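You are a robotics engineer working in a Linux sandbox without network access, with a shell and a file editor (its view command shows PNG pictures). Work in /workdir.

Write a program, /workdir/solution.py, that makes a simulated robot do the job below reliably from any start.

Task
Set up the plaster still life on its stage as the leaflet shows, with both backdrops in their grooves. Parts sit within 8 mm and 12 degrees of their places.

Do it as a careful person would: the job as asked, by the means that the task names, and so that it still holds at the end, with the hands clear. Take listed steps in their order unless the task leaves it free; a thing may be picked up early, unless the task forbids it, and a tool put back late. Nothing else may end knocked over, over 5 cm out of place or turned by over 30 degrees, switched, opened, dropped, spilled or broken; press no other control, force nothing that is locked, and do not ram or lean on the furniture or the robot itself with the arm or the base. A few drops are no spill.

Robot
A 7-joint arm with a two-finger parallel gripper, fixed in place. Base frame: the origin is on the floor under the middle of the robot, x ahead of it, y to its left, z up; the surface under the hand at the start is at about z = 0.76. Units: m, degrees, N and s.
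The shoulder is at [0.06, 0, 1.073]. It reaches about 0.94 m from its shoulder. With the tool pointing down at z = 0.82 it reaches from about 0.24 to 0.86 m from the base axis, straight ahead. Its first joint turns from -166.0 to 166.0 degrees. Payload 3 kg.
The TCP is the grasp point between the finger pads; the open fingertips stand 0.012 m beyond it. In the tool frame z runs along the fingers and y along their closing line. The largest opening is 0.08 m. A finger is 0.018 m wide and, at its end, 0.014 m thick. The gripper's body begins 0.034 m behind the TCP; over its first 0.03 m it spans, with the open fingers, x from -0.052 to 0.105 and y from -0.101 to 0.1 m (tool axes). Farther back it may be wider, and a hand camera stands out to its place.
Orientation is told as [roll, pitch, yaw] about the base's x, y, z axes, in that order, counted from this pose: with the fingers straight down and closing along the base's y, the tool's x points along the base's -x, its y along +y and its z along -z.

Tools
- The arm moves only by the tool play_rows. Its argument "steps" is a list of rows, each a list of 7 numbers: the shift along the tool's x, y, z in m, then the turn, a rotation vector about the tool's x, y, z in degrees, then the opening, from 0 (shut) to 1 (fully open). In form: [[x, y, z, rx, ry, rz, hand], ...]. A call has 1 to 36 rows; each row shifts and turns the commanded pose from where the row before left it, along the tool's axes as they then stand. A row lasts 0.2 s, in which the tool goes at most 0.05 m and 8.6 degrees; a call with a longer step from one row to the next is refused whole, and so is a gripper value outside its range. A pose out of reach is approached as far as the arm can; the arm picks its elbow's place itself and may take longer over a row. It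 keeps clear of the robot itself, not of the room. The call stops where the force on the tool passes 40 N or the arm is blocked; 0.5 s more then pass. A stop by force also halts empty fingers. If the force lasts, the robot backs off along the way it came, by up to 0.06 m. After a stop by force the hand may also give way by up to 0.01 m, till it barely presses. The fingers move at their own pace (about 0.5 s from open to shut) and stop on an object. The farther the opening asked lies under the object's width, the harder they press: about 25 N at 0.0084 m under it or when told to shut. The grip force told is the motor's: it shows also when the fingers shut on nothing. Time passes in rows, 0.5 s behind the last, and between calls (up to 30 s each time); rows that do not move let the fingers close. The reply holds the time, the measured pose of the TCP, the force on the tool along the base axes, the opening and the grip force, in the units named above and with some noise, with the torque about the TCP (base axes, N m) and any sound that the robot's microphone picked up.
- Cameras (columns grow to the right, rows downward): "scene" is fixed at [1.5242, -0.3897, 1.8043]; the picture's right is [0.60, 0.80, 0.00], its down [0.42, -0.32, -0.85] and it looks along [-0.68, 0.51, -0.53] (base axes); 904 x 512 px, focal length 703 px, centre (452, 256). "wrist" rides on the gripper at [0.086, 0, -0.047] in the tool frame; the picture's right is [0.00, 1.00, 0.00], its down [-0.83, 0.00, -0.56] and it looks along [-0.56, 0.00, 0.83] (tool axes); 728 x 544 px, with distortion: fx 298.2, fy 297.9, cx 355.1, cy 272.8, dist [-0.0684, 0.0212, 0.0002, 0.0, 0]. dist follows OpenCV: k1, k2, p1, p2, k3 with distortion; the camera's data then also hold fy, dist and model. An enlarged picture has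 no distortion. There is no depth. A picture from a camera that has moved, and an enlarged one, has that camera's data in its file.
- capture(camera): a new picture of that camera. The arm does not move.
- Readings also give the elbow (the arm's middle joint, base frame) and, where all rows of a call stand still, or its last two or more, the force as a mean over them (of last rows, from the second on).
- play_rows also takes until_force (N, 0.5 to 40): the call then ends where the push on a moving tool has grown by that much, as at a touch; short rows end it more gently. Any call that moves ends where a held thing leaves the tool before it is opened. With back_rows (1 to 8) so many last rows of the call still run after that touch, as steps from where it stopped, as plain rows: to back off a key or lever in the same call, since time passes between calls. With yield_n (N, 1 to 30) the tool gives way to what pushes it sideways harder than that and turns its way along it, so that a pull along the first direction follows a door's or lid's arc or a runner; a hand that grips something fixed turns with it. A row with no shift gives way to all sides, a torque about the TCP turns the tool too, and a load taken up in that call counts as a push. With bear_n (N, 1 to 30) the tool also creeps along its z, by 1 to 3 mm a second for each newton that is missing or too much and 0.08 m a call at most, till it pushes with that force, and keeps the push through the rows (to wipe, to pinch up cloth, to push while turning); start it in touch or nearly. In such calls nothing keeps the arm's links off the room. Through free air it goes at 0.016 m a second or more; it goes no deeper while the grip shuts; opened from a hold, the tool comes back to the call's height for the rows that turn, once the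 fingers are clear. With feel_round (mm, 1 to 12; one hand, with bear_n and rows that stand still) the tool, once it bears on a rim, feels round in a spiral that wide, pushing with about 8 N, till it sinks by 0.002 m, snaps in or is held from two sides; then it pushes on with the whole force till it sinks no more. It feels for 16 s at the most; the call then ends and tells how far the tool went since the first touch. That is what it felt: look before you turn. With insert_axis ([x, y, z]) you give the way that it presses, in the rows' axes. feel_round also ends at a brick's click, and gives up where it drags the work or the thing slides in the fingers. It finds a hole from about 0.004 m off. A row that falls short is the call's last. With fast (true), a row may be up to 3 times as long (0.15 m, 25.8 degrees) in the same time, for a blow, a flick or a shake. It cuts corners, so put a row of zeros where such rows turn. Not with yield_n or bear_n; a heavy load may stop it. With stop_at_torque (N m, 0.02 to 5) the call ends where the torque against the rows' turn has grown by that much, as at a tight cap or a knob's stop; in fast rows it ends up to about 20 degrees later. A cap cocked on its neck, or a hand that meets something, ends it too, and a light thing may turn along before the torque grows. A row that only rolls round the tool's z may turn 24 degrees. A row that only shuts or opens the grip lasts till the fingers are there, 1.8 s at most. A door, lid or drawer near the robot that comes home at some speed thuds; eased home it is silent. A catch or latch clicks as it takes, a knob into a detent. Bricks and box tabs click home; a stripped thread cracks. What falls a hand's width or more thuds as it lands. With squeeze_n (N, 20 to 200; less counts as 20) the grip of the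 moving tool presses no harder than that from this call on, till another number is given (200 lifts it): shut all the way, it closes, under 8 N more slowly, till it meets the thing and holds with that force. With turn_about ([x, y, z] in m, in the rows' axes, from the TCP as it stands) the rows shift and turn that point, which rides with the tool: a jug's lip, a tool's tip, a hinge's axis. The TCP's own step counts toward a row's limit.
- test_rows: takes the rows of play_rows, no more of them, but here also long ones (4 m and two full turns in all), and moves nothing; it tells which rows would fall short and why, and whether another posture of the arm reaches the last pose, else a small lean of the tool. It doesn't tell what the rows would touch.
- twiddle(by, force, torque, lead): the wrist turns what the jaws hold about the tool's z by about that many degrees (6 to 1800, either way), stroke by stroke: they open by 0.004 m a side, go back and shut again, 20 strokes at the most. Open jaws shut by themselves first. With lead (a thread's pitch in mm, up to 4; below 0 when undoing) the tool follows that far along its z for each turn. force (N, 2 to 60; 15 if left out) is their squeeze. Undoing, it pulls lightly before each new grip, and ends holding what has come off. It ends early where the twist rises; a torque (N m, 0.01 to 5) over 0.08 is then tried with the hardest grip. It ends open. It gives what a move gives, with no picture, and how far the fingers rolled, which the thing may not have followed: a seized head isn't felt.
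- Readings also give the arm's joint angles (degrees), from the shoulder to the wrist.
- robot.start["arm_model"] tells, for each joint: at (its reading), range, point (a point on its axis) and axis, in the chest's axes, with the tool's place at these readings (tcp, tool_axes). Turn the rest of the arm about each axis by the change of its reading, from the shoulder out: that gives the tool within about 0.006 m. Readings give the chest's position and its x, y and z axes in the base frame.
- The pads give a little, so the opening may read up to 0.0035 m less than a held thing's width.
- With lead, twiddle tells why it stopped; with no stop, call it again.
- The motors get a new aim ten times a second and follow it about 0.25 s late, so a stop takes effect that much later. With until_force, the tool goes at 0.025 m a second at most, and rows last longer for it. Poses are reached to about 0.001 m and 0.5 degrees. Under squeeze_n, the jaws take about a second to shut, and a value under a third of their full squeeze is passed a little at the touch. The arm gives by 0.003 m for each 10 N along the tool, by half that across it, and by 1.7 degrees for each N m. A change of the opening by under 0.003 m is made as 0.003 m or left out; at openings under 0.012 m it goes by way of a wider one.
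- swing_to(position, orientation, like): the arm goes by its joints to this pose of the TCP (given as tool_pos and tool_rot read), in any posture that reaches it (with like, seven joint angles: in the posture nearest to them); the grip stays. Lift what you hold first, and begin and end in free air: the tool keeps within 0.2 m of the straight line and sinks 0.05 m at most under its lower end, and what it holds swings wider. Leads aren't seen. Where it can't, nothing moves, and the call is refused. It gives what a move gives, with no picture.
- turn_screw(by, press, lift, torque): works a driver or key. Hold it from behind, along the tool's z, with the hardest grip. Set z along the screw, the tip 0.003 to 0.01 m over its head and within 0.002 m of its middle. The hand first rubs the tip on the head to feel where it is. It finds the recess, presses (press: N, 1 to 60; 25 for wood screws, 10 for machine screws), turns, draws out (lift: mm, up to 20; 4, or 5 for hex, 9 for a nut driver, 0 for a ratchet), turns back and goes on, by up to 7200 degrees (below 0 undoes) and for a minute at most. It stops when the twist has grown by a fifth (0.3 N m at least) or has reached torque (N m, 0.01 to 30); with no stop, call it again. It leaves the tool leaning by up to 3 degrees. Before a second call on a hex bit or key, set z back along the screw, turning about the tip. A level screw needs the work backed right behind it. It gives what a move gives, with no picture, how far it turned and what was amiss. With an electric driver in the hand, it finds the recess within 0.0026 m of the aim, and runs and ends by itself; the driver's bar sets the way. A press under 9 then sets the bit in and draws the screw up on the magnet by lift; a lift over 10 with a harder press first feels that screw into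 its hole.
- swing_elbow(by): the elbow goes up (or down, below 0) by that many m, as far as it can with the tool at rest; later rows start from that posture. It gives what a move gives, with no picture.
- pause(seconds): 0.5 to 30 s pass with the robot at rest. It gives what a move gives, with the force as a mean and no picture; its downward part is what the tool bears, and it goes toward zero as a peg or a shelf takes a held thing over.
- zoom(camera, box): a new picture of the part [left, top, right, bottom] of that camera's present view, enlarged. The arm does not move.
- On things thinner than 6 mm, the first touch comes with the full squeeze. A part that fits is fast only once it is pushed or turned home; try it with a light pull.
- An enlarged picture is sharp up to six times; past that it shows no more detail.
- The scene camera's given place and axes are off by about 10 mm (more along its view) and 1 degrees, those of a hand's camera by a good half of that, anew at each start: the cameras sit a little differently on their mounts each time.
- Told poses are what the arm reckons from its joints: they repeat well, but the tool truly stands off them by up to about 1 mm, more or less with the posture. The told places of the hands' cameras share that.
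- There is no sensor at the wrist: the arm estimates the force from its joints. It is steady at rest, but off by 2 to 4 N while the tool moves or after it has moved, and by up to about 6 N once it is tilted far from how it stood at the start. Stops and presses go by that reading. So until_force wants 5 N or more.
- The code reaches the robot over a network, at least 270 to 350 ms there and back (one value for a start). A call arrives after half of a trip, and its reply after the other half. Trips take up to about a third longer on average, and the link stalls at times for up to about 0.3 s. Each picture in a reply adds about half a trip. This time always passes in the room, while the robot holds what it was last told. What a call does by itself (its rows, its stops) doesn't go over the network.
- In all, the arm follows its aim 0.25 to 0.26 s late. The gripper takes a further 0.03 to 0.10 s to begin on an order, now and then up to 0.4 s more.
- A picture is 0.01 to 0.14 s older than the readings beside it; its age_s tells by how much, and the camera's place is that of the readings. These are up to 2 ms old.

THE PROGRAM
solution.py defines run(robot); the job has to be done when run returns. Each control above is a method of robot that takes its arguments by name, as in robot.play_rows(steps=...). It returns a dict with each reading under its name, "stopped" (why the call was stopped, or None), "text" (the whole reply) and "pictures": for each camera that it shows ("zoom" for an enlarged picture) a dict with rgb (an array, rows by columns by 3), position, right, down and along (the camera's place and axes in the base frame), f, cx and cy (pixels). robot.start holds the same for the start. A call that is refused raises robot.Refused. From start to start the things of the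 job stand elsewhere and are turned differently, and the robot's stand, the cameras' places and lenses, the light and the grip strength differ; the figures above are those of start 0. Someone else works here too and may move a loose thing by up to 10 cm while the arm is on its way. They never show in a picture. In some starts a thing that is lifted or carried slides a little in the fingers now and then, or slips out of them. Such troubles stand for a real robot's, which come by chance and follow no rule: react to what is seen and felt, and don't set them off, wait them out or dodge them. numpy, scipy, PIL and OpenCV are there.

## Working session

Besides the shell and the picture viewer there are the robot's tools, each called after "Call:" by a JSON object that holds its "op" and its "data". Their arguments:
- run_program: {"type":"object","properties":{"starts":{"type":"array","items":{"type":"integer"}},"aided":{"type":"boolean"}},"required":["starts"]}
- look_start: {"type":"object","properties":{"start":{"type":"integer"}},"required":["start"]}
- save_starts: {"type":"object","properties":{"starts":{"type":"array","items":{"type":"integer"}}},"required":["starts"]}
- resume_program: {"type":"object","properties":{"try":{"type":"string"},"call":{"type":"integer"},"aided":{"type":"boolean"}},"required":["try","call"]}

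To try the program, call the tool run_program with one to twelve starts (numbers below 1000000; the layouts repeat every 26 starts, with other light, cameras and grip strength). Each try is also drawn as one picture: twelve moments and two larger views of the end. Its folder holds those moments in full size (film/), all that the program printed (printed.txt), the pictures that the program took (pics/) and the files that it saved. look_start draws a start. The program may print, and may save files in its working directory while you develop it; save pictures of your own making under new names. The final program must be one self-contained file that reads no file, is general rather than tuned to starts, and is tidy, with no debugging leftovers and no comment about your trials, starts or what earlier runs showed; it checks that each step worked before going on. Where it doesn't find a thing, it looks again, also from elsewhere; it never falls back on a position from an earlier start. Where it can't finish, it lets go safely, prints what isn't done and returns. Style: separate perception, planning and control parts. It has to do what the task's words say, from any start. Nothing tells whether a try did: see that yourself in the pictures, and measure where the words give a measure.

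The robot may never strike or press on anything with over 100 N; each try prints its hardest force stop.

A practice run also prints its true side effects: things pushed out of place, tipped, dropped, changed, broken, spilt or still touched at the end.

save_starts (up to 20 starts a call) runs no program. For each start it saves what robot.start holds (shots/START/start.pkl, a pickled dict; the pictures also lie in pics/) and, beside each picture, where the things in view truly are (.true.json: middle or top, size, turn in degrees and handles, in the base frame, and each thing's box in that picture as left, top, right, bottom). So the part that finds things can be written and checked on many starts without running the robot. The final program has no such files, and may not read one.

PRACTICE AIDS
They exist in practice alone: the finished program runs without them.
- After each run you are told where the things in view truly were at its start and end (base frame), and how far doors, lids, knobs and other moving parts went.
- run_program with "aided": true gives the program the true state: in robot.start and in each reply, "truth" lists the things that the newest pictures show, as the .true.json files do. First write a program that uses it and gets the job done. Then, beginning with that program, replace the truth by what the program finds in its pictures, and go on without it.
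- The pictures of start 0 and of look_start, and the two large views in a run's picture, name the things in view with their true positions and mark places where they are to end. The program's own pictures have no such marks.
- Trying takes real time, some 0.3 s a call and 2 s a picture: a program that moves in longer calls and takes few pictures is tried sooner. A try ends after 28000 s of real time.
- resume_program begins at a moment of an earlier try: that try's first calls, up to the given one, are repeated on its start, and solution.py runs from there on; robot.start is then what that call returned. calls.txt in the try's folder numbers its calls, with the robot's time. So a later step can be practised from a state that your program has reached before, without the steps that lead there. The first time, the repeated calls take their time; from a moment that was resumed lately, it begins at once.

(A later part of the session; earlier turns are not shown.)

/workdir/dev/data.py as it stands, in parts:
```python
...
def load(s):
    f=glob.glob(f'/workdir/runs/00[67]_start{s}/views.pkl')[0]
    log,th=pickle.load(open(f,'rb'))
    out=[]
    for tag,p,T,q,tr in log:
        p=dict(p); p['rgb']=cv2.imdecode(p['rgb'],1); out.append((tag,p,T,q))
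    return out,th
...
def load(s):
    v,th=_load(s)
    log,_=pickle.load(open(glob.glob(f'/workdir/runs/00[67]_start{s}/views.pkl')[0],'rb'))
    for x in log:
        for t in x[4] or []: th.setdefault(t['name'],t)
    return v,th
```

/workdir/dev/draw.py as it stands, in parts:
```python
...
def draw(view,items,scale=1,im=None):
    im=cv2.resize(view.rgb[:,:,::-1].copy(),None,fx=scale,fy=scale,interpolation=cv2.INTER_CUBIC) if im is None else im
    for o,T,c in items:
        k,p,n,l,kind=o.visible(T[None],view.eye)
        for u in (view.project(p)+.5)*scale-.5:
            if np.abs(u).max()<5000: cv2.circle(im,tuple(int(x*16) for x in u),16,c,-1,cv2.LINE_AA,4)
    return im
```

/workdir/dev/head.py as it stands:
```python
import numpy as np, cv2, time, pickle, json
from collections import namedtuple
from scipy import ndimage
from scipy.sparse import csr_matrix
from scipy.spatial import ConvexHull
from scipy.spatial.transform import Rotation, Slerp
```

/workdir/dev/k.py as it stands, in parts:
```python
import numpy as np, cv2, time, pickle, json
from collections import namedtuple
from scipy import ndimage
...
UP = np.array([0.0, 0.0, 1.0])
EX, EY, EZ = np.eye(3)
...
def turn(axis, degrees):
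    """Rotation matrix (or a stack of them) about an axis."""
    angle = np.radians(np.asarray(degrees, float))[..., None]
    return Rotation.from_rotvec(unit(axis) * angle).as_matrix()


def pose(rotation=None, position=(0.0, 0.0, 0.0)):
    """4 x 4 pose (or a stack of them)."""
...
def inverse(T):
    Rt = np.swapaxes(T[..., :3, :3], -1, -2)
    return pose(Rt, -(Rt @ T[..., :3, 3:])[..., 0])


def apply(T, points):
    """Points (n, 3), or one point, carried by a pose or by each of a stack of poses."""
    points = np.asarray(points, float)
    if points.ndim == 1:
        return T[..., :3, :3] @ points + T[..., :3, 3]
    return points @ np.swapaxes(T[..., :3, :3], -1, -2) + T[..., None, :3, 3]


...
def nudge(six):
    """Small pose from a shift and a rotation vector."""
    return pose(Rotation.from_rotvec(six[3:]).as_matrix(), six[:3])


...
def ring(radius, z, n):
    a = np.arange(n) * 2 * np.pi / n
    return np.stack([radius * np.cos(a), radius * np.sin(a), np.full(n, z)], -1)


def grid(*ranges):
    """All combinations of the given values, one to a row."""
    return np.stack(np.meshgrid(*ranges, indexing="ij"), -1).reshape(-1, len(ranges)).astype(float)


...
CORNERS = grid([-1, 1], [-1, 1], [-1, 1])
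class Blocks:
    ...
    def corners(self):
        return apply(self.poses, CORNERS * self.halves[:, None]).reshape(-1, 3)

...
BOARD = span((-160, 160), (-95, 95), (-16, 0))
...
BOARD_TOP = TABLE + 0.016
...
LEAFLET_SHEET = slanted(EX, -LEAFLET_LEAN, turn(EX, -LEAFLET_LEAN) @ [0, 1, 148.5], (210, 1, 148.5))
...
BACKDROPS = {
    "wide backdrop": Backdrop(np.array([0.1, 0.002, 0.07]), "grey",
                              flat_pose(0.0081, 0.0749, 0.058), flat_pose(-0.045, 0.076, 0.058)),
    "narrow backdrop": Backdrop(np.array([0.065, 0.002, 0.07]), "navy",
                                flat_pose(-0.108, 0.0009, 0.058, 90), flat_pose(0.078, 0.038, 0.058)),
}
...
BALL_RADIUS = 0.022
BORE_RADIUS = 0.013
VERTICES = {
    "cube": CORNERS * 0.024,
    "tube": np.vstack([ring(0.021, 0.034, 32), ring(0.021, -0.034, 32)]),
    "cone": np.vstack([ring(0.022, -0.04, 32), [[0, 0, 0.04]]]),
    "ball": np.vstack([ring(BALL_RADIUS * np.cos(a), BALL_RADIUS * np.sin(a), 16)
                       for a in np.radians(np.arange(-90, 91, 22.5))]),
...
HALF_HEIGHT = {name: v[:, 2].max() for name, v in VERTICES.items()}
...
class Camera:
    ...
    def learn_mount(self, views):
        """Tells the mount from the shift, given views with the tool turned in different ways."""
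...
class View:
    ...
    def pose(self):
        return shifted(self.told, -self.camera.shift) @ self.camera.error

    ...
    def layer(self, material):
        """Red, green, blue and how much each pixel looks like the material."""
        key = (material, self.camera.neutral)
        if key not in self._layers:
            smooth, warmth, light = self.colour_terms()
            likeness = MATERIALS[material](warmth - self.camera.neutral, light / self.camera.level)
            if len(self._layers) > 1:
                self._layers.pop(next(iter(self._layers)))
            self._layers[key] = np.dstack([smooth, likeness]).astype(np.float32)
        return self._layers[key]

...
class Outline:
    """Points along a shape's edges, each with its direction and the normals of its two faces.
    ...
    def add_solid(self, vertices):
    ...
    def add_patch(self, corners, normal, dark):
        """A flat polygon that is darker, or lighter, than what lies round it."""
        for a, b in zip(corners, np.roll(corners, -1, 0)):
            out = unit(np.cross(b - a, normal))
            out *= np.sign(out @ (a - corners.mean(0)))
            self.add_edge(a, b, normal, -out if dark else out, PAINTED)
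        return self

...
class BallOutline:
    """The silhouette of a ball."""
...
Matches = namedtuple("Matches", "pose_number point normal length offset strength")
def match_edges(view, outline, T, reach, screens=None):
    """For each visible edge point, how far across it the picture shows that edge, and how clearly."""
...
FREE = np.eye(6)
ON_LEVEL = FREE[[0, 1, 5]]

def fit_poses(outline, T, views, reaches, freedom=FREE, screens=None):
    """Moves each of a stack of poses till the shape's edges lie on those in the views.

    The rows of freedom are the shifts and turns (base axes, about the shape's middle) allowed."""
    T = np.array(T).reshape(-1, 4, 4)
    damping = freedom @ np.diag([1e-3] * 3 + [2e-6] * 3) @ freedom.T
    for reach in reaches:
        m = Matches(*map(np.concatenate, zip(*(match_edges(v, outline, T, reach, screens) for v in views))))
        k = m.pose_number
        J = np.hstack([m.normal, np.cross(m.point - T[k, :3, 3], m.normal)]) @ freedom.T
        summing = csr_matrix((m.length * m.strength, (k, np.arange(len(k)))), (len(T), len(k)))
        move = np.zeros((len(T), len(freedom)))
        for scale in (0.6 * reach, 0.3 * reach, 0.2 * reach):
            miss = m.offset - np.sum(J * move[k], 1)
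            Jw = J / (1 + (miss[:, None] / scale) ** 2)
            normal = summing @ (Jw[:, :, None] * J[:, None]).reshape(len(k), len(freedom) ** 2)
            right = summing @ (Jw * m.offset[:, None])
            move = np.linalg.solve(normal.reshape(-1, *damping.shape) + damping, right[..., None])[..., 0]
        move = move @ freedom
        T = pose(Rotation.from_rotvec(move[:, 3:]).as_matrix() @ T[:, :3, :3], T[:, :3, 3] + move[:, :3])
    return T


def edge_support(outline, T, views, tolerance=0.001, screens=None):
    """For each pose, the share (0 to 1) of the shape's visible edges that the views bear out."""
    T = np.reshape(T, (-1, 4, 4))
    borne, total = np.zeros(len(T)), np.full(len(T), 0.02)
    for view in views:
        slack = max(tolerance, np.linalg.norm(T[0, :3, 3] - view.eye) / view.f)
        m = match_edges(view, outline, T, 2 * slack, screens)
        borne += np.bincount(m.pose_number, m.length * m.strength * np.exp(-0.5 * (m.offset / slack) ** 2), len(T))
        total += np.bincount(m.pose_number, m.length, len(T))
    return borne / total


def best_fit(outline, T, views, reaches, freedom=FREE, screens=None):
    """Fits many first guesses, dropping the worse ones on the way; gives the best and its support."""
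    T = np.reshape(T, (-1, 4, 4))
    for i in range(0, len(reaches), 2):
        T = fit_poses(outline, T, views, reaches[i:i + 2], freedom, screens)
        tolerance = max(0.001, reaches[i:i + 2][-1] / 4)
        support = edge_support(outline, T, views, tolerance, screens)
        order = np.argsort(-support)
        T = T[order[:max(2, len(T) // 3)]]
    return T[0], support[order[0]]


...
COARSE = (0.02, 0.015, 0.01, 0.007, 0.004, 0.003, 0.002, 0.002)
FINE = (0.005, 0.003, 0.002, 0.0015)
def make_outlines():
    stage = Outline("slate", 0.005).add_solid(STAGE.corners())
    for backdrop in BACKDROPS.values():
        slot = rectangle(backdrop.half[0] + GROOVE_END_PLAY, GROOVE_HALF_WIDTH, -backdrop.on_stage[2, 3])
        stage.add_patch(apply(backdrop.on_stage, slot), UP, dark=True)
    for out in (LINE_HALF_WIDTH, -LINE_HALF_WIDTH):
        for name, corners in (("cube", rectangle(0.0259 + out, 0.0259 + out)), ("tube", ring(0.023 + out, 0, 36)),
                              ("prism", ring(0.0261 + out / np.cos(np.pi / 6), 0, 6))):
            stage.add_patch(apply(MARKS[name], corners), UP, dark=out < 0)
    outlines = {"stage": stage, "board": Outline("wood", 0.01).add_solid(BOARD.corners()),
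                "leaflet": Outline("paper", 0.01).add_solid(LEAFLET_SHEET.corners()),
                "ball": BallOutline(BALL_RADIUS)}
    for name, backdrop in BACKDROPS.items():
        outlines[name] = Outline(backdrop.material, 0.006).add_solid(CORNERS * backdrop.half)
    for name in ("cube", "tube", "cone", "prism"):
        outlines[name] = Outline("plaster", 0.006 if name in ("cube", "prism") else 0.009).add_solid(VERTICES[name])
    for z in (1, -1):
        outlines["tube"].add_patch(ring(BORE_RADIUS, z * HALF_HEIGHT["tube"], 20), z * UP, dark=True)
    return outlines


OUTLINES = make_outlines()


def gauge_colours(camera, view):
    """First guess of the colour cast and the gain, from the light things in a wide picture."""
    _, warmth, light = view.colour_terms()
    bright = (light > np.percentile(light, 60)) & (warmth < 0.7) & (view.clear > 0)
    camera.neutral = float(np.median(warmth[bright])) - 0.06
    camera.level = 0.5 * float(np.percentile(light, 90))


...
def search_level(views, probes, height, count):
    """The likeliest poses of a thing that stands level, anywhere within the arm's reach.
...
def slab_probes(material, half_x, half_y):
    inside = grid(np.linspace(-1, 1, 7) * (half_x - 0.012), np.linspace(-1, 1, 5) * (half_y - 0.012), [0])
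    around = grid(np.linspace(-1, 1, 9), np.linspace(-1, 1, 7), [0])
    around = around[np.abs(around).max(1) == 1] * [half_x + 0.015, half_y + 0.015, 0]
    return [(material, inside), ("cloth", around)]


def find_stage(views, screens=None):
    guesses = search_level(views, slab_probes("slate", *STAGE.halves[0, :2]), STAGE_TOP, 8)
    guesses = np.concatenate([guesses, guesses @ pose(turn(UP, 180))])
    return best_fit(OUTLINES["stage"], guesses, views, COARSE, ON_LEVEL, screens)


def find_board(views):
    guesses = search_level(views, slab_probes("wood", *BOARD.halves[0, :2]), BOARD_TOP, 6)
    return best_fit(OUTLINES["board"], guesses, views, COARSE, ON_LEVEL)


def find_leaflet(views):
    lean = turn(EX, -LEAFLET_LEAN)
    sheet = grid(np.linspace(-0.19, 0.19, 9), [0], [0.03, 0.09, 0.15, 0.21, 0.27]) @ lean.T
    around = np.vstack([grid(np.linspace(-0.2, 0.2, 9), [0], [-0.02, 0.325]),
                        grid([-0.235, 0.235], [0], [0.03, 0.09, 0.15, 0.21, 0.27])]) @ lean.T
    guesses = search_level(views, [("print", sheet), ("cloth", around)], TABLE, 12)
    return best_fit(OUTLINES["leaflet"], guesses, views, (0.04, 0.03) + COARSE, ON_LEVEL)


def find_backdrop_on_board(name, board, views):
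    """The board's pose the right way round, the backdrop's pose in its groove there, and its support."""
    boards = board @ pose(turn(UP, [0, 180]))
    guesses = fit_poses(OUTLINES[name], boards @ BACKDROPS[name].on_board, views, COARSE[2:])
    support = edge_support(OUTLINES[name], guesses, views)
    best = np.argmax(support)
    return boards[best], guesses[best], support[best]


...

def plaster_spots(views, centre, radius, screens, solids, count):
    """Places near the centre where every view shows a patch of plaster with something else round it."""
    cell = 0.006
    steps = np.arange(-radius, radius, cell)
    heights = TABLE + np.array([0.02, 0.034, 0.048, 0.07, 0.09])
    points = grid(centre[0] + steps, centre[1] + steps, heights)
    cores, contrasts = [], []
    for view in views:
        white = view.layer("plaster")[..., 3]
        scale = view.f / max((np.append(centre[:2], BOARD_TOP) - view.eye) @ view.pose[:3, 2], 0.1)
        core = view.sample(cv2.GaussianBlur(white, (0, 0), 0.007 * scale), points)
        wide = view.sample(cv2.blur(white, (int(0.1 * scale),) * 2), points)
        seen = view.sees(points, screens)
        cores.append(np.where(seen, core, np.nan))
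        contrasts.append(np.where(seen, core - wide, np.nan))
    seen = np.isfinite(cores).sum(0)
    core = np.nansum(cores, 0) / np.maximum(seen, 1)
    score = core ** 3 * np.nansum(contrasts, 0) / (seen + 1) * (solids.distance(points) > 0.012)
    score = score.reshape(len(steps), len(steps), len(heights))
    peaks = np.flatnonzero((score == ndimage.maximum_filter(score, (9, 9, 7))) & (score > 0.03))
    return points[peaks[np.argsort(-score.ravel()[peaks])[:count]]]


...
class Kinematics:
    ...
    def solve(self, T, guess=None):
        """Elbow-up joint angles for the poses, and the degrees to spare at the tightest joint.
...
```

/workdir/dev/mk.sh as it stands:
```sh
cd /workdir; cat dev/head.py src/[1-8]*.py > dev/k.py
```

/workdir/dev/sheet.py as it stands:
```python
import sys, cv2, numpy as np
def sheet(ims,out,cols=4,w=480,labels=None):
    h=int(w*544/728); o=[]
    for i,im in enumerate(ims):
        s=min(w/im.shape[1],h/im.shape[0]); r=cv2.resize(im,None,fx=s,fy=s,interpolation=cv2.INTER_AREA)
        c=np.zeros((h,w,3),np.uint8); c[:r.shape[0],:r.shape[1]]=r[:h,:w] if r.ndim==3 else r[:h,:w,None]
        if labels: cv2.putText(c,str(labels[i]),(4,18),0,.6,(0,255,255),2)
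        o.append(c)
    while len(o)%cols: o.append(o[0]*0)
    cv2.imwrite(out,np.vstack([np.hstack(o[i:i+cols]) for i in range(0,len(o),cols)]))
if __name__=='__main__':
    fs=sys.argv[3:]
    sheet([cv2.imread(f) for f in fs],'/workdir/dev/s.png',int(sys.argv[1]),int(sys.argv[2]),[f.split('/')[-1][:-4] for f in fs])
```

Call:
{"op": "run_program", "data": {"starts": [14,9]}}

```text
start 14: the program crashed; ended at 65 s after 22 calls; force stops 0; side effects: sl back is still touched; picture: runs/011_start14/film.png
truly, at the start (base frame, m): still-life stage middle [0.511, 0.542, 0.769], turned -177.0 degrees; wide backdrop middle [0.098, 0.606, 0.834], turned 2.0 degrees; narrow backdrop middle [0.222, 0.572, 0.834], turned 2.0 degrees; plaster cube middle [0.215, 0.444, 0.8], turned -94.0 degrees; plaster tube middle [0.123, 0.452, 0.81], turned 109.0 degrees; plaster cone middle [0.19, 0.514, 0.816], turned -168.0 degrees; plaster ball middle [0.259, 0.521, 0.798], turned 27.0 degrees; plaster prism middle [0.281, 0.624, 0.802], turned -120.0 degrees; cast board middle [0.145, 0.531, 0.768], turned 2.0 degrees
truly, at the end (base frame, m): still-life stage middle [0.511, 0.542, 0.769], turned -177.0 degrees; wide backdrop middle [0.098, 0.606, 0.834], turned 2.0 degrees; narrow backdrop middle [0.222, 0.572, 0.834], turned 2.0 degrees; plaster cube middle [0.215, 0.444, 0.8], turned -94.0 degrees; plaster tube middle [0.123, 0.452, 0.81], turned 109.0 degrees; plaster cone middle [0.19, 0.514, 0.816], turned -168.0 degrees; plaster ball middle [0.259, 0.521, 0.798], turned 27.0 degrees; plaster prism middle [0.281, 0.624, 0.802], turned -120.0 degrees; cast board middle [0.145, 0.531, 0.768], turned 2.0 degrees; still-life leaflet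 middle [0.268, 0.79, 0.893], turned 0.0 degrees; shavings tray middle [0.001, 0.8, 0.783], turned 0.0 degrees; sharpener crank middle [-0.087, 0.8, 0.811], turned to 0.0 degrees (shut 0.0, open 360.0); sponge middle [0.05, 0.96, 0.776]
truly, parts that move: sharpener crank turns from 0 (shut) to 360 (open) degrees: 0 at the start, 0 to 0 on the way, 0 at the end
support 0.52 0.17 0.52
cam d[-0.8   1.07 -4.56] r[-0.06 -0.01  0.14] 5 stage [510.51 543.66] -177.1993110649204 [0.74]
N d[79.77 49.79 46.42] r[-0.98 -1.08 -6.09] W d[-48.01  77.44  58.09] r[-11.39   2.48   3.36] 0.10655871089819073 0.21997339481769554
Traceback (most recent call last):
  File "solution.py", line 1216, in run
    j=J(robot); j.survey(); name='wide backdrop'; G=j.fetch(name,0.0); arm=j.arm
                                                    ~~~~~~~^^^^^^^^^^
  File "solution.py", line 1207, in fetch
    s.goto(shifted(plan.tool,.05*UP),plan.joints); arm.move([plan.tool],SLOW,until_force=10); arm.settle(plan.tool); s.say('at grip',plan.tool)
                                                   ~~~~~~~~^^^^^^^^^^^^^^^^^^^^^^^^^^^^^^^^^
  File "solution.py", line 1128, in move
    raise Setback(f"the arm was stopped: {stopped}")
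<run_path>.Setback: the arm was stopped: stopped in row 6: the force on the tool changed by as much as was asked; the commanded pose now lies on the row's line, as far along as the tool got

start 9: the program ran to its end; ended at 306 s after 123 calls; force stops 0; side effects: sl back is still touched; picture: runs/011_start9/film.png
truly, at the start (base frame, m): still-life stage middle [0.702, 0.054, 0.769], turned -29.0 degrees; wide backdrop middle [0.525, 0.387, 0.834], turned -48.0 degrees; narrow backdrop middle [0.579, 0.27, 0.834], turned -48.0 degrees; plaster cube middle [0.486, 0.346, 0.8], turned 33.0 degrees; plaster tube middle [0.37, 0.495, 0.78], turned 42.0 degrees; plaster cone middle [0.315, 0.318, 0.805], turned 138.0 degrees; plaster ball middle [0.408, 0.264, 0.798], turned 175.0 degrees; plaster prism middle [0.497, 0.245, 0.802], turned -48.0 degrees; cast board middle [0.499, 0.303, 0.768], turned -48.0 degrees
truly, at the end (base frame, m): still-life stage middle [0.702, 0.053, 0.769], turned -29.0 degrees; wide backdrop middle [0.75, 0.131, 0.854], turned -25.0 degrees; narrow backdrop middle [0.579, 0.27, 0.834], turned -48.0 degrees; plaster cube middle [0.485, 0.346, 0.8], turned 33.0 degrees; plaster tube middle [0.37, 0.495, 0.78], turned 42.0 degrees; plaster cone middle [0.314, 0.318, 0.805], turned 138.0 degrees; plaster ball middle [0.408, 0.264, 0.798], turned 175.0 degrees; plaster prism middle [0.497, 0.244, 0.802], turned -48.0 degrees; still-life leaflet middle [0.713, 0.404, 0.893], turned -45.0 degrees; eraser case lid middle [0.967, 0.302, 0.787], turned to -0.0 degrees (shut 0.0, open 120.0); eraser case middle [0.969, 0.304, 0.773], turned -45.0 degrees; cast board middle [0.499, 0.302, 0.768], turned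 -48.0 degrees; folding headphones middle [1.1, 0.057, 0.784], turned -45.0 degrees; plain ear cup middle [1.083, 0.02, 0.801], turned to 0.0 degrees (shut 0.0, open 95.0); keyed ear cup middle [1.133, 0.101, 0.8], turned to 0.0 degrees (shut 0.0, open 95.0); white block eraser middle [0.993, 0.456, 0.77], turned -39.0 degrees
truly, parts that move: sharpener crank turns from 0 (shut) to 360 (open) degrees: 0 at the start, 0 to 0 on the way, 0 at the end; eraser case lid turns from 0 (shut) to 120 (open) degrees: -0 at the start, -0 to -0 on the way, -0 at the end; plain ear cup turns from 0 (shut) to 95 (open) degrees: 0 at the start, 0 to 0 on the way, 0 at the end; keyed ear cup turns from 0 (shut) to 95 (open) degrees: 0 at the start, 0 to 0 on the way, 0 at the end
support 0.51 0.26 0.36
cam d[  0.29 -21.22   6.04] r[-2.74 -0.37  0.72] 5 stage [701.39  58.01] -28.799581390585708 [0.21]
N d[82.18 36.86 54.03] r[-0.34  0.53  0.04] W d[-44.51  78.69  48.66] r[-0.1   0.64  0.6 ] 0.29486564781648195 0.20821365451644663
at grip d[0.08 0.02 0.7 ] r[-0.    0.2   0.24] F [-1.9 -0.3 -1.4] [-0.13, -0.34, -0.07] gap 0.0218 0.1 
gripped d[ 0.05 -0.55  0.5 ] r[0.4  0.2  0.04] F [ 0.9  1.2 -2.4] [0.08, -0.45, -0.3] gap 0.0038 28.9 
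lifted d[  0.08   0.02 -29.5 ] r[0.1  0.1  0.04] F [-1.2 -1.2 -2.3] [0.05, -0.15, -0.09] gap 0.0037 29.1 
hover d[-0.27 -0.14 -0.  ] r[-0.3  0.2 -0.2] F [-1.3 -0.6 -2.8] [-0.03, -0.15, -0.08] gap 0.0038 28.8 
stage -2.3 1.2 -0.64 |(0, 0, 0) at x0.5 y-0.1 z0.2 yaw0.16 F-4 | down x0.6 y-0.4 z4.3 yaw0.26 F-4 | feel x1.6 y-0.1 z5.0 yaw0.56 F4 17s []
stage -0.4 1.7 0.00 |(0, 0.6, 0) at x0.3 y0.2 z-0.4 yaw0.06 F-4 | down x0.7 y-0.6 z5.0 yaw0.06 F-0 | feel x-0.0 y-0.6 z5.4 yaw-0.94 F4 18s []
stage -0.2 2.4 0.04 |(0, -0.6, 0) at x0.7 y-0.7 z0.4 yaw0.40 F-3 | down x0.9 y-1.2 z5.4 yaw0.40 F-0 | feel x3.8 y-6.8 z23.3 yaw-0.50 F-1 8s ['stopped in row 5: it sank and bears again, or is held from two sides; the commanded pose is now the measured one']
stage 1.0 1.0 0.03 |(0, 1.2, 0) at x0.2 y1.1 z-0.2 yaw-0.07 F-2 | down x0.1 y0.9 z5.6 yaw0.23 F-2 | feel x1.4 y1.5 z6.1 yaw-0.57 F5 17s []
stage -0.3 4.0 -0.02 |(0, -1.2, 0) at x-0.6 y-0.9 z0.3 yaw0.21 F-4 | down x-0.1 y-1.6 z17.8 yaw0.31 F-2
stage -0.6 2.9 2.62 |(0, 2.5, 0) at x0.5 y2.7 z0.6 yaw0.14 F-4 | down x0.9 y2.6 z6.2 yaw0.14 F-2 | feel x1.0 y-1.8 z12.3 yaw-3.96 F-4 13s ['stopped in row 5: it sank and bears again, or is held from two sides; the commanded pose is now the measured one']
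stage -0.2 0.7 0.18 |(1.2, 0, 0) at x1.8 y0.3 z0.1 yaw-0.29 F-3 | down x1.6 y-0.7 z16.8 yaw0.01 F0
stage 1.3 -0.1 -0.07 |(-1.2, 0, 0) at x-1.2 y-0.7 z0.4 yaw-0.06 F-2 | down x-1.1 y-0.5 z16.9 yaw-0.06 F0
stage -0.7 0.2 -0.04 |(2.5, 0, 0) at x3.6 y0.0 z0.5 yaw0.30 F-3 | down x3.8 y0.1 z16.7 yaw-0.20 F-2
stage 0.9 -0.2 0.02 |(-2.5, 1.5, 0) at x-2.9 y0.9 z0.1 yaw-0.08 F-2 | down x-1.9 y1.0 z16.9 yaw0.12 F1
stage -1.2 -0.3 0.01 |(0, 0, 0.5) at x1.3 y0.9 z0.3 yaw0.83 F-4 | down x0.3 y-0.1 z16.6 yaw0.33 F-1
stage 0.9 0.2 -0.02 |(0, 1, -1.0) at x-0.1 y-0.4 z-0.0 yaw-0.90 F-3 | down x-0.2 y-0.6 z16.6 yaw-0.80 F-1
```

```bash
cd /workdir/dev && python3 sheet.py 5 400 $(ls ../runs/011_start14/pics/*.png | grep -v 000_) $(ls ../runs/011_start9/pics/*.png | grep -v 000_ | head -11)
```

```text
(no output)
```

View /workdir/dev/s.png

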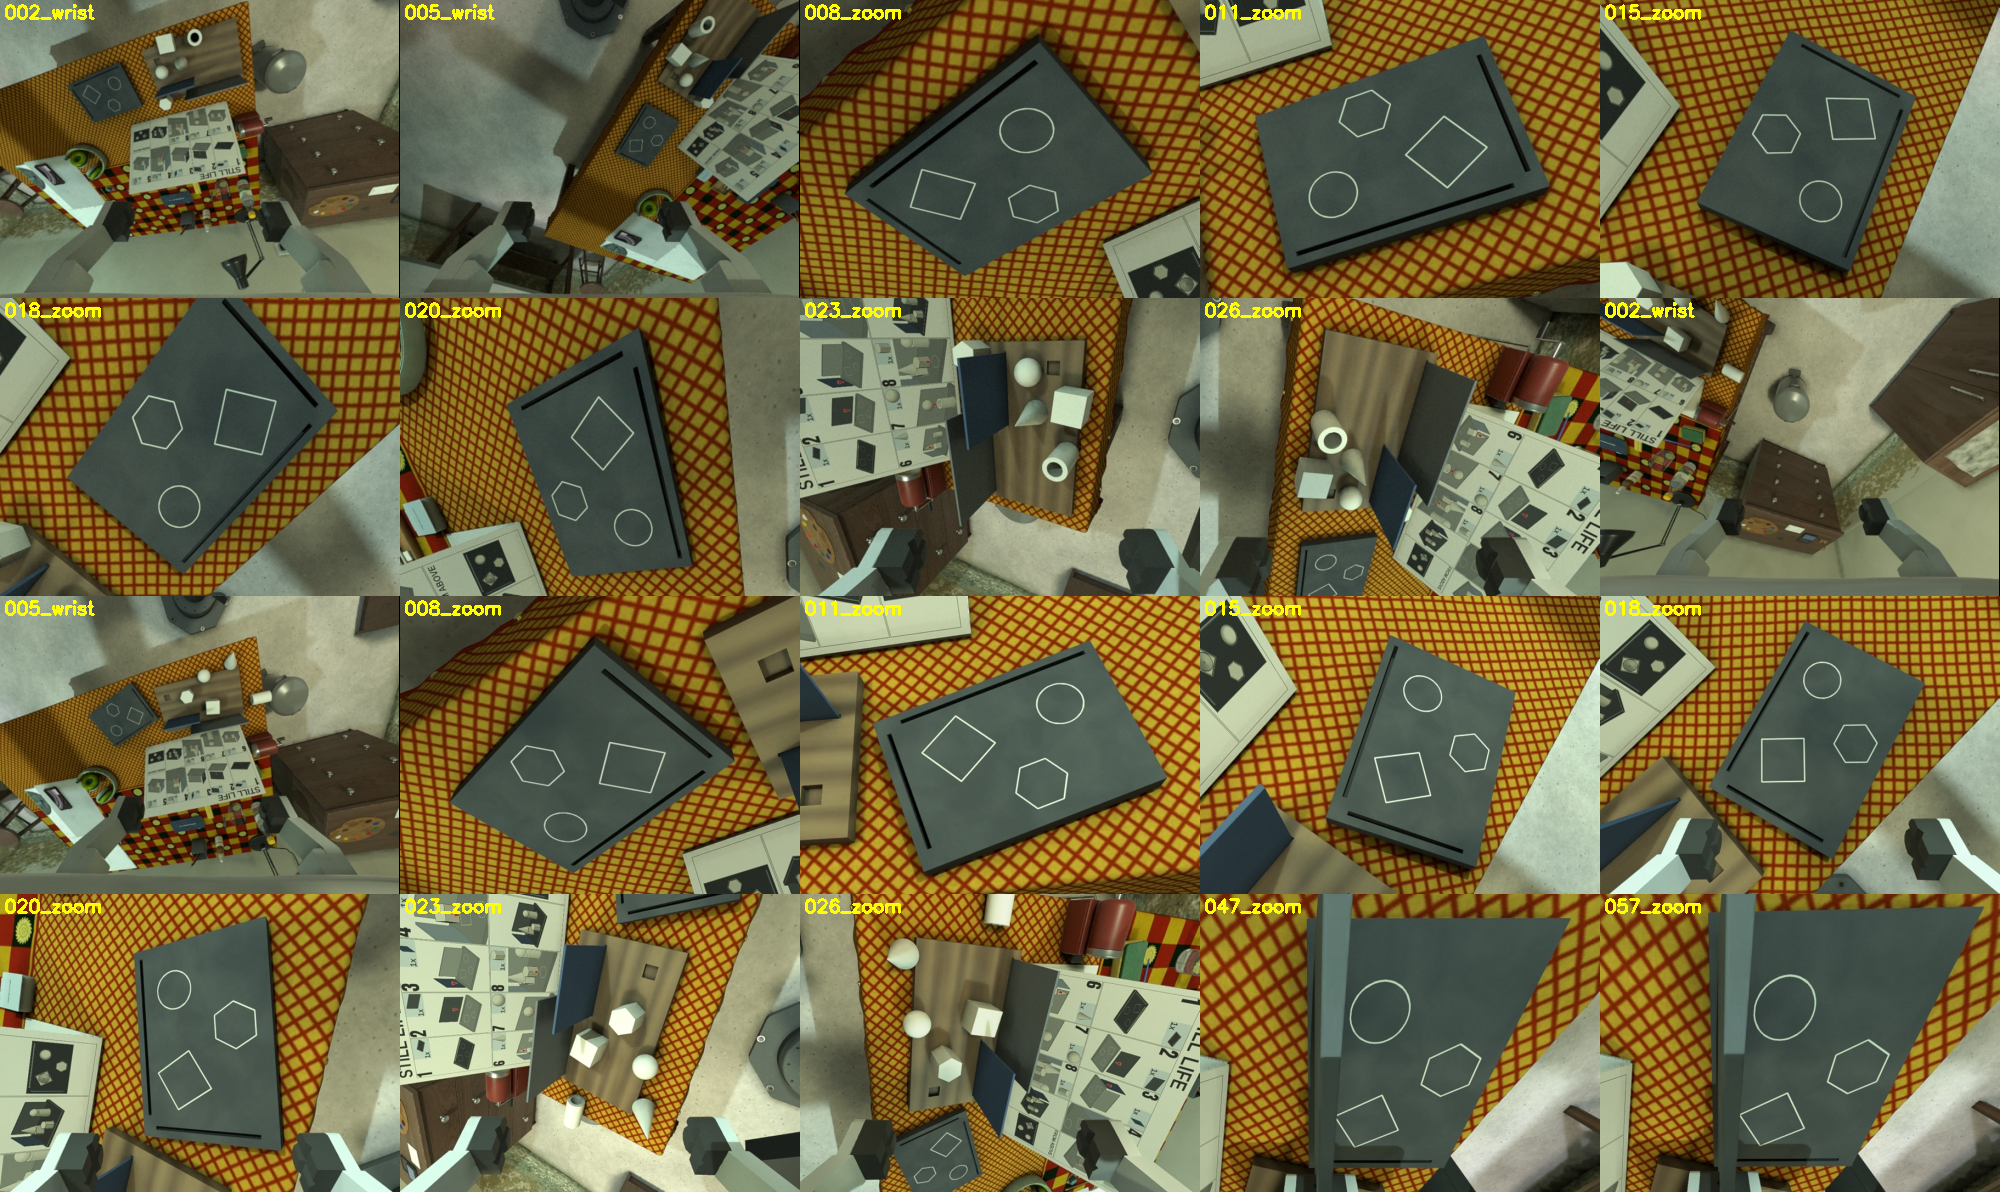

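```bash
cd /workdir && python3 - <<'EOF'
p='src/20_vision.py'; s=open(p).read()
s=s.replace("if len(self._layers) > 1:","if len(self._layers) > 2:")
s=s.replace('''def fit_poses(outline, T, views, reaches, freedom=FREE, screens=None):
    """Moves each of a stack of poses till the shape's edges lie on those in the views.
''','''def fit_poses(outlines, T, views, reaches, freedom=FREE, screens=None):
    """Moves each of a stack of poses till the edges of a thing's outlines lie on those in the views.
''')
s=s.replace('''        m = Matches(*map(np.concatenate, zip(*(match_edges(v, outline, T, reach, screens) for v in views))))
''','''        each = [match_edges(view, outline, T, reach, screens) for view in views for outline in outlines]
        m = Matches(*map(np.concatenate, zip(*each)))
''')
s=s.replace('''def edge_support(outline, T, views, tolerance=0.001, screens=None):
    """For each pose, the share (0 to 1) of the shape's visible edges that the views bear out."""''','''def edge_support(outlines, T, views, tolerance=0.001, screens=None):
    """For each pose, the share (0 to 1) of the thing's visible edges that the views bear out."""''')
s=s.replace('''    for view in views:
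        slack = max(''','''    for view, outline in product(views, outlines):
        slack = max(''')
s=s.replace("def best_fit(outline,","def best_fit(outlines,").replace("T = fit_poses(outline, T,","T = fit_poses(outlines, T,").replace("support = edge_support(outline, T,","support = edge_support(outlines, T,")
open(p,'w').write(s)

p='src/30_finding.py'; s=open(p).read()
a=s.index('    outlines = {"stage": stage'); b=s.index('def gauge_colours(')
s=s[:a]+'''    outlines = {"stage": stage, "board": Outline("wood", 0.01).add_solid(BOARD.corners()),
                "leaflet": Outline("paper", 0.01).add_solid(LEAFLET_SHEET.corners()),
                "ball": BallOutline(BALL_RADIUS)}
    for name, backdrop in BACKDROPS.items():
        outlines[name] = Outline(backdrop.material, 0.006).add_solid(CORNERS * backdrop.half)
    for name in ("cube", "tube", "cone", "prism"):
        outlines[name] = Outline("plaster", 0.006 if name in ("cube", "prism") else 0.009).add_solid(VERTICES[name])
    for z in (1, -1):
        outlines["tube"].add_patch(ring(BORE_RADIUS, z * HALF_HEIGHT["tube"], 20), z * UP, dark=True)
    return {name: [outline] for name, outline in outlines.items()}


OUTLINES = make_outlines()


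def board_outlines(names):
    """The cast board with the named backdrops standing in it."""
    return OUTLINES["board"] + [Outline(b.material, 0.01).add_solid(apply(b.on_board, CORNERS * b.half))
                                for b in map(BACKDROPS.get, names)]


'''+s[b:]
a=s.index('def find_board('); b=s.index('def find_leaflet(')
s=s[:a]+'''def find_board(views, names):
    """The cast board, with the named backdrops standing in it."""
    probes = slab_probes("wood", *BOARD.halves[0, :2])
    for b in map(BACKDROPS.get, names):
        probes.append((b.material, apply(b.on_board, grid(np.linspace(-0.7, 0.7, 5), [0], [-0.4, 0.1, 0.6]) * b.half)))
    guesses = search_level(views, probes, BOARD_TOP, 4)[:, None] @ jolts(0.015, [-5, 5])
    return best_fit(board_outlines(names), guesses, views, COARSE, ON_LEVEL)


'''+s[b:]
s=s.replace('''def find_stage(''','''def jolts(shift, yaws=(0,)):
    """Small level moves, to start a fit from."""
    moves = grid([0, -shift, shift], [0, -shift, shift], [0], yaws)
    return pose(turn(UP, moves[:, 3]), moves[:, :3])


def find_stage(''')
a=s.index('def find_backdrop_on_board('); b=s.index('def plaster_spots(')
s=s[:a]+'''def fit_backdrop(name, slot, views, screens):
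    """A backdrop that stands in a groove, where it can only slide and lean a little; and its support."""
    along = slot[:3, 0]
    lean = np.concatenate([np.cross(along, 0.06 * UP), along])
    guesses = slot @ pose(turn(EX, [-2, 0, 2]), [[0, 0.002, 0], [0, 0, 0], [0, -0.002, 0]])
    return best_fit(OUTLINES[name], guesses, views, FINE, np.array([np.append(along, np.zeros(3)), lean]), screens)


def calibrate(camera, stage, views):
    """Finds the error of the camera's mount from several views of the stage; gives its pose and support."""
    camera.learn_mount(views)
    outlines = OUTLINES["stage"]
    sightings = []
    for view in views:
        T, _ = best_fit(outlines, stage @ jolts(0.014), [view], COARSE[1:5], FREE[[0, 1, 2, 5]])
        T, support = best_fit(outlines, T, [view], COARSE[3:] + (0.001,))
        if support > 0.45:
            sightings.append((view, inverse(view.pose) @ T))
    if len(sightings) < 4:
        return stage, 0.0
    for scale in (0.02, 0.004, 0.001, 0.0004, 0.0004):
        rows, offsets, weights = [], [], []
        for view, sighting in sightings:
            seen = view.pose @ sighting
            m = match_edges(view, outlines[0], seen[None], 0.001)
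            expected = apply(stage @ inverse(seen), m.point)
            R = view.pose[:3, :3]
            of_stage = np.hstack([m.normal, np.cross(expected - stage[:3, 3], m.normal)]) @ ON_LEVEL.T
            rows.append(np.hstack([of_stage, -m.normal @ R, -np.cross(m.point - view.eye, m.normal) @ R]))
            offsets.append(m.offset + np.sum((m.point - expected) * m.normal, 1))
            weights.append(m.length * m.strength)
        J, offset, weight = map(np.concatenate, (rows, offsets, weights))
        Jw = J * (weight / (1 + (offset / scale) ** 2))[:, None]
        move = np.linalg.solve(Jw.T @ J + np.diag([1e-4, 1e-4, 1e-6] + [3e-4] * 3 + [1e-5] * 3), Jw.T @ offset)
        stage = pose(turn(UP, np.degrees(move[2])) @ stage[:3, :3], stage[:3, 3] + [move[0], move[1], 0])
        camera.error = camera.error @ nudge(move[3:])
    return stage, edge_support(outlines, stage, views)[0]


'''+s[b:]
open(p,'w').write(s)
p='src/45_room.py'; s=open(p).read()
open(p,'w').write(s)
EOF
sed -i 's/^from collections import namedtuple/from collections import namedtuple\nfrom itertools import product/' dev/head.py
sed -i 's/k,p,n,l,kind=o.visible(T\[None\],view.eye)/p=np.vstack([x.visible(T[None],view.eye)[1] for x in o])/' dev/draw.py
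cat > dev/pics.py <<'EOF'
from k import *
import glob
def picture(f):
    d=json.load(open(f[:-4]+'.json')); d=d.get('camera',d) if isinstance(d.get('camera'),dict) else d
    d={k:(np.array(v) if isinstance(v,list) else v) for k,v in d.items()}; d['rgb']=cv2.imread(f)[:,:,::-1].copy(); return d
EOF
sh dev/mk.sh; cat runs/011_start9/pics/008_zoom.json; echo; cat runs/011_start9/calls.txt | head -12 | cut -c1-200
```

```text
{"position": [0.397, 0.0376, 1.1105], "right": [-0.1908, 0.9784, -0.0809], "down": [0.7205, 0.1955, 0.6654], "along": [0.6668, 0.0686, -0.7421], "f": 856.8, "cx": 340.3, "cy": 340.5, "age_s": 0.04}
1 4.0 s play_rows
2 4.4 s capture
3 8.8 s play_rows
4 9.1 s capture
5 15.5 s play_rows
6 15.8 s zoom
7 22.1 s play_rows
8 22.4 s zoom
9 31.0 s play_rows
10 33.6 s play_rows
11 33.9 s zoom
12 37.4 s play_rows
```

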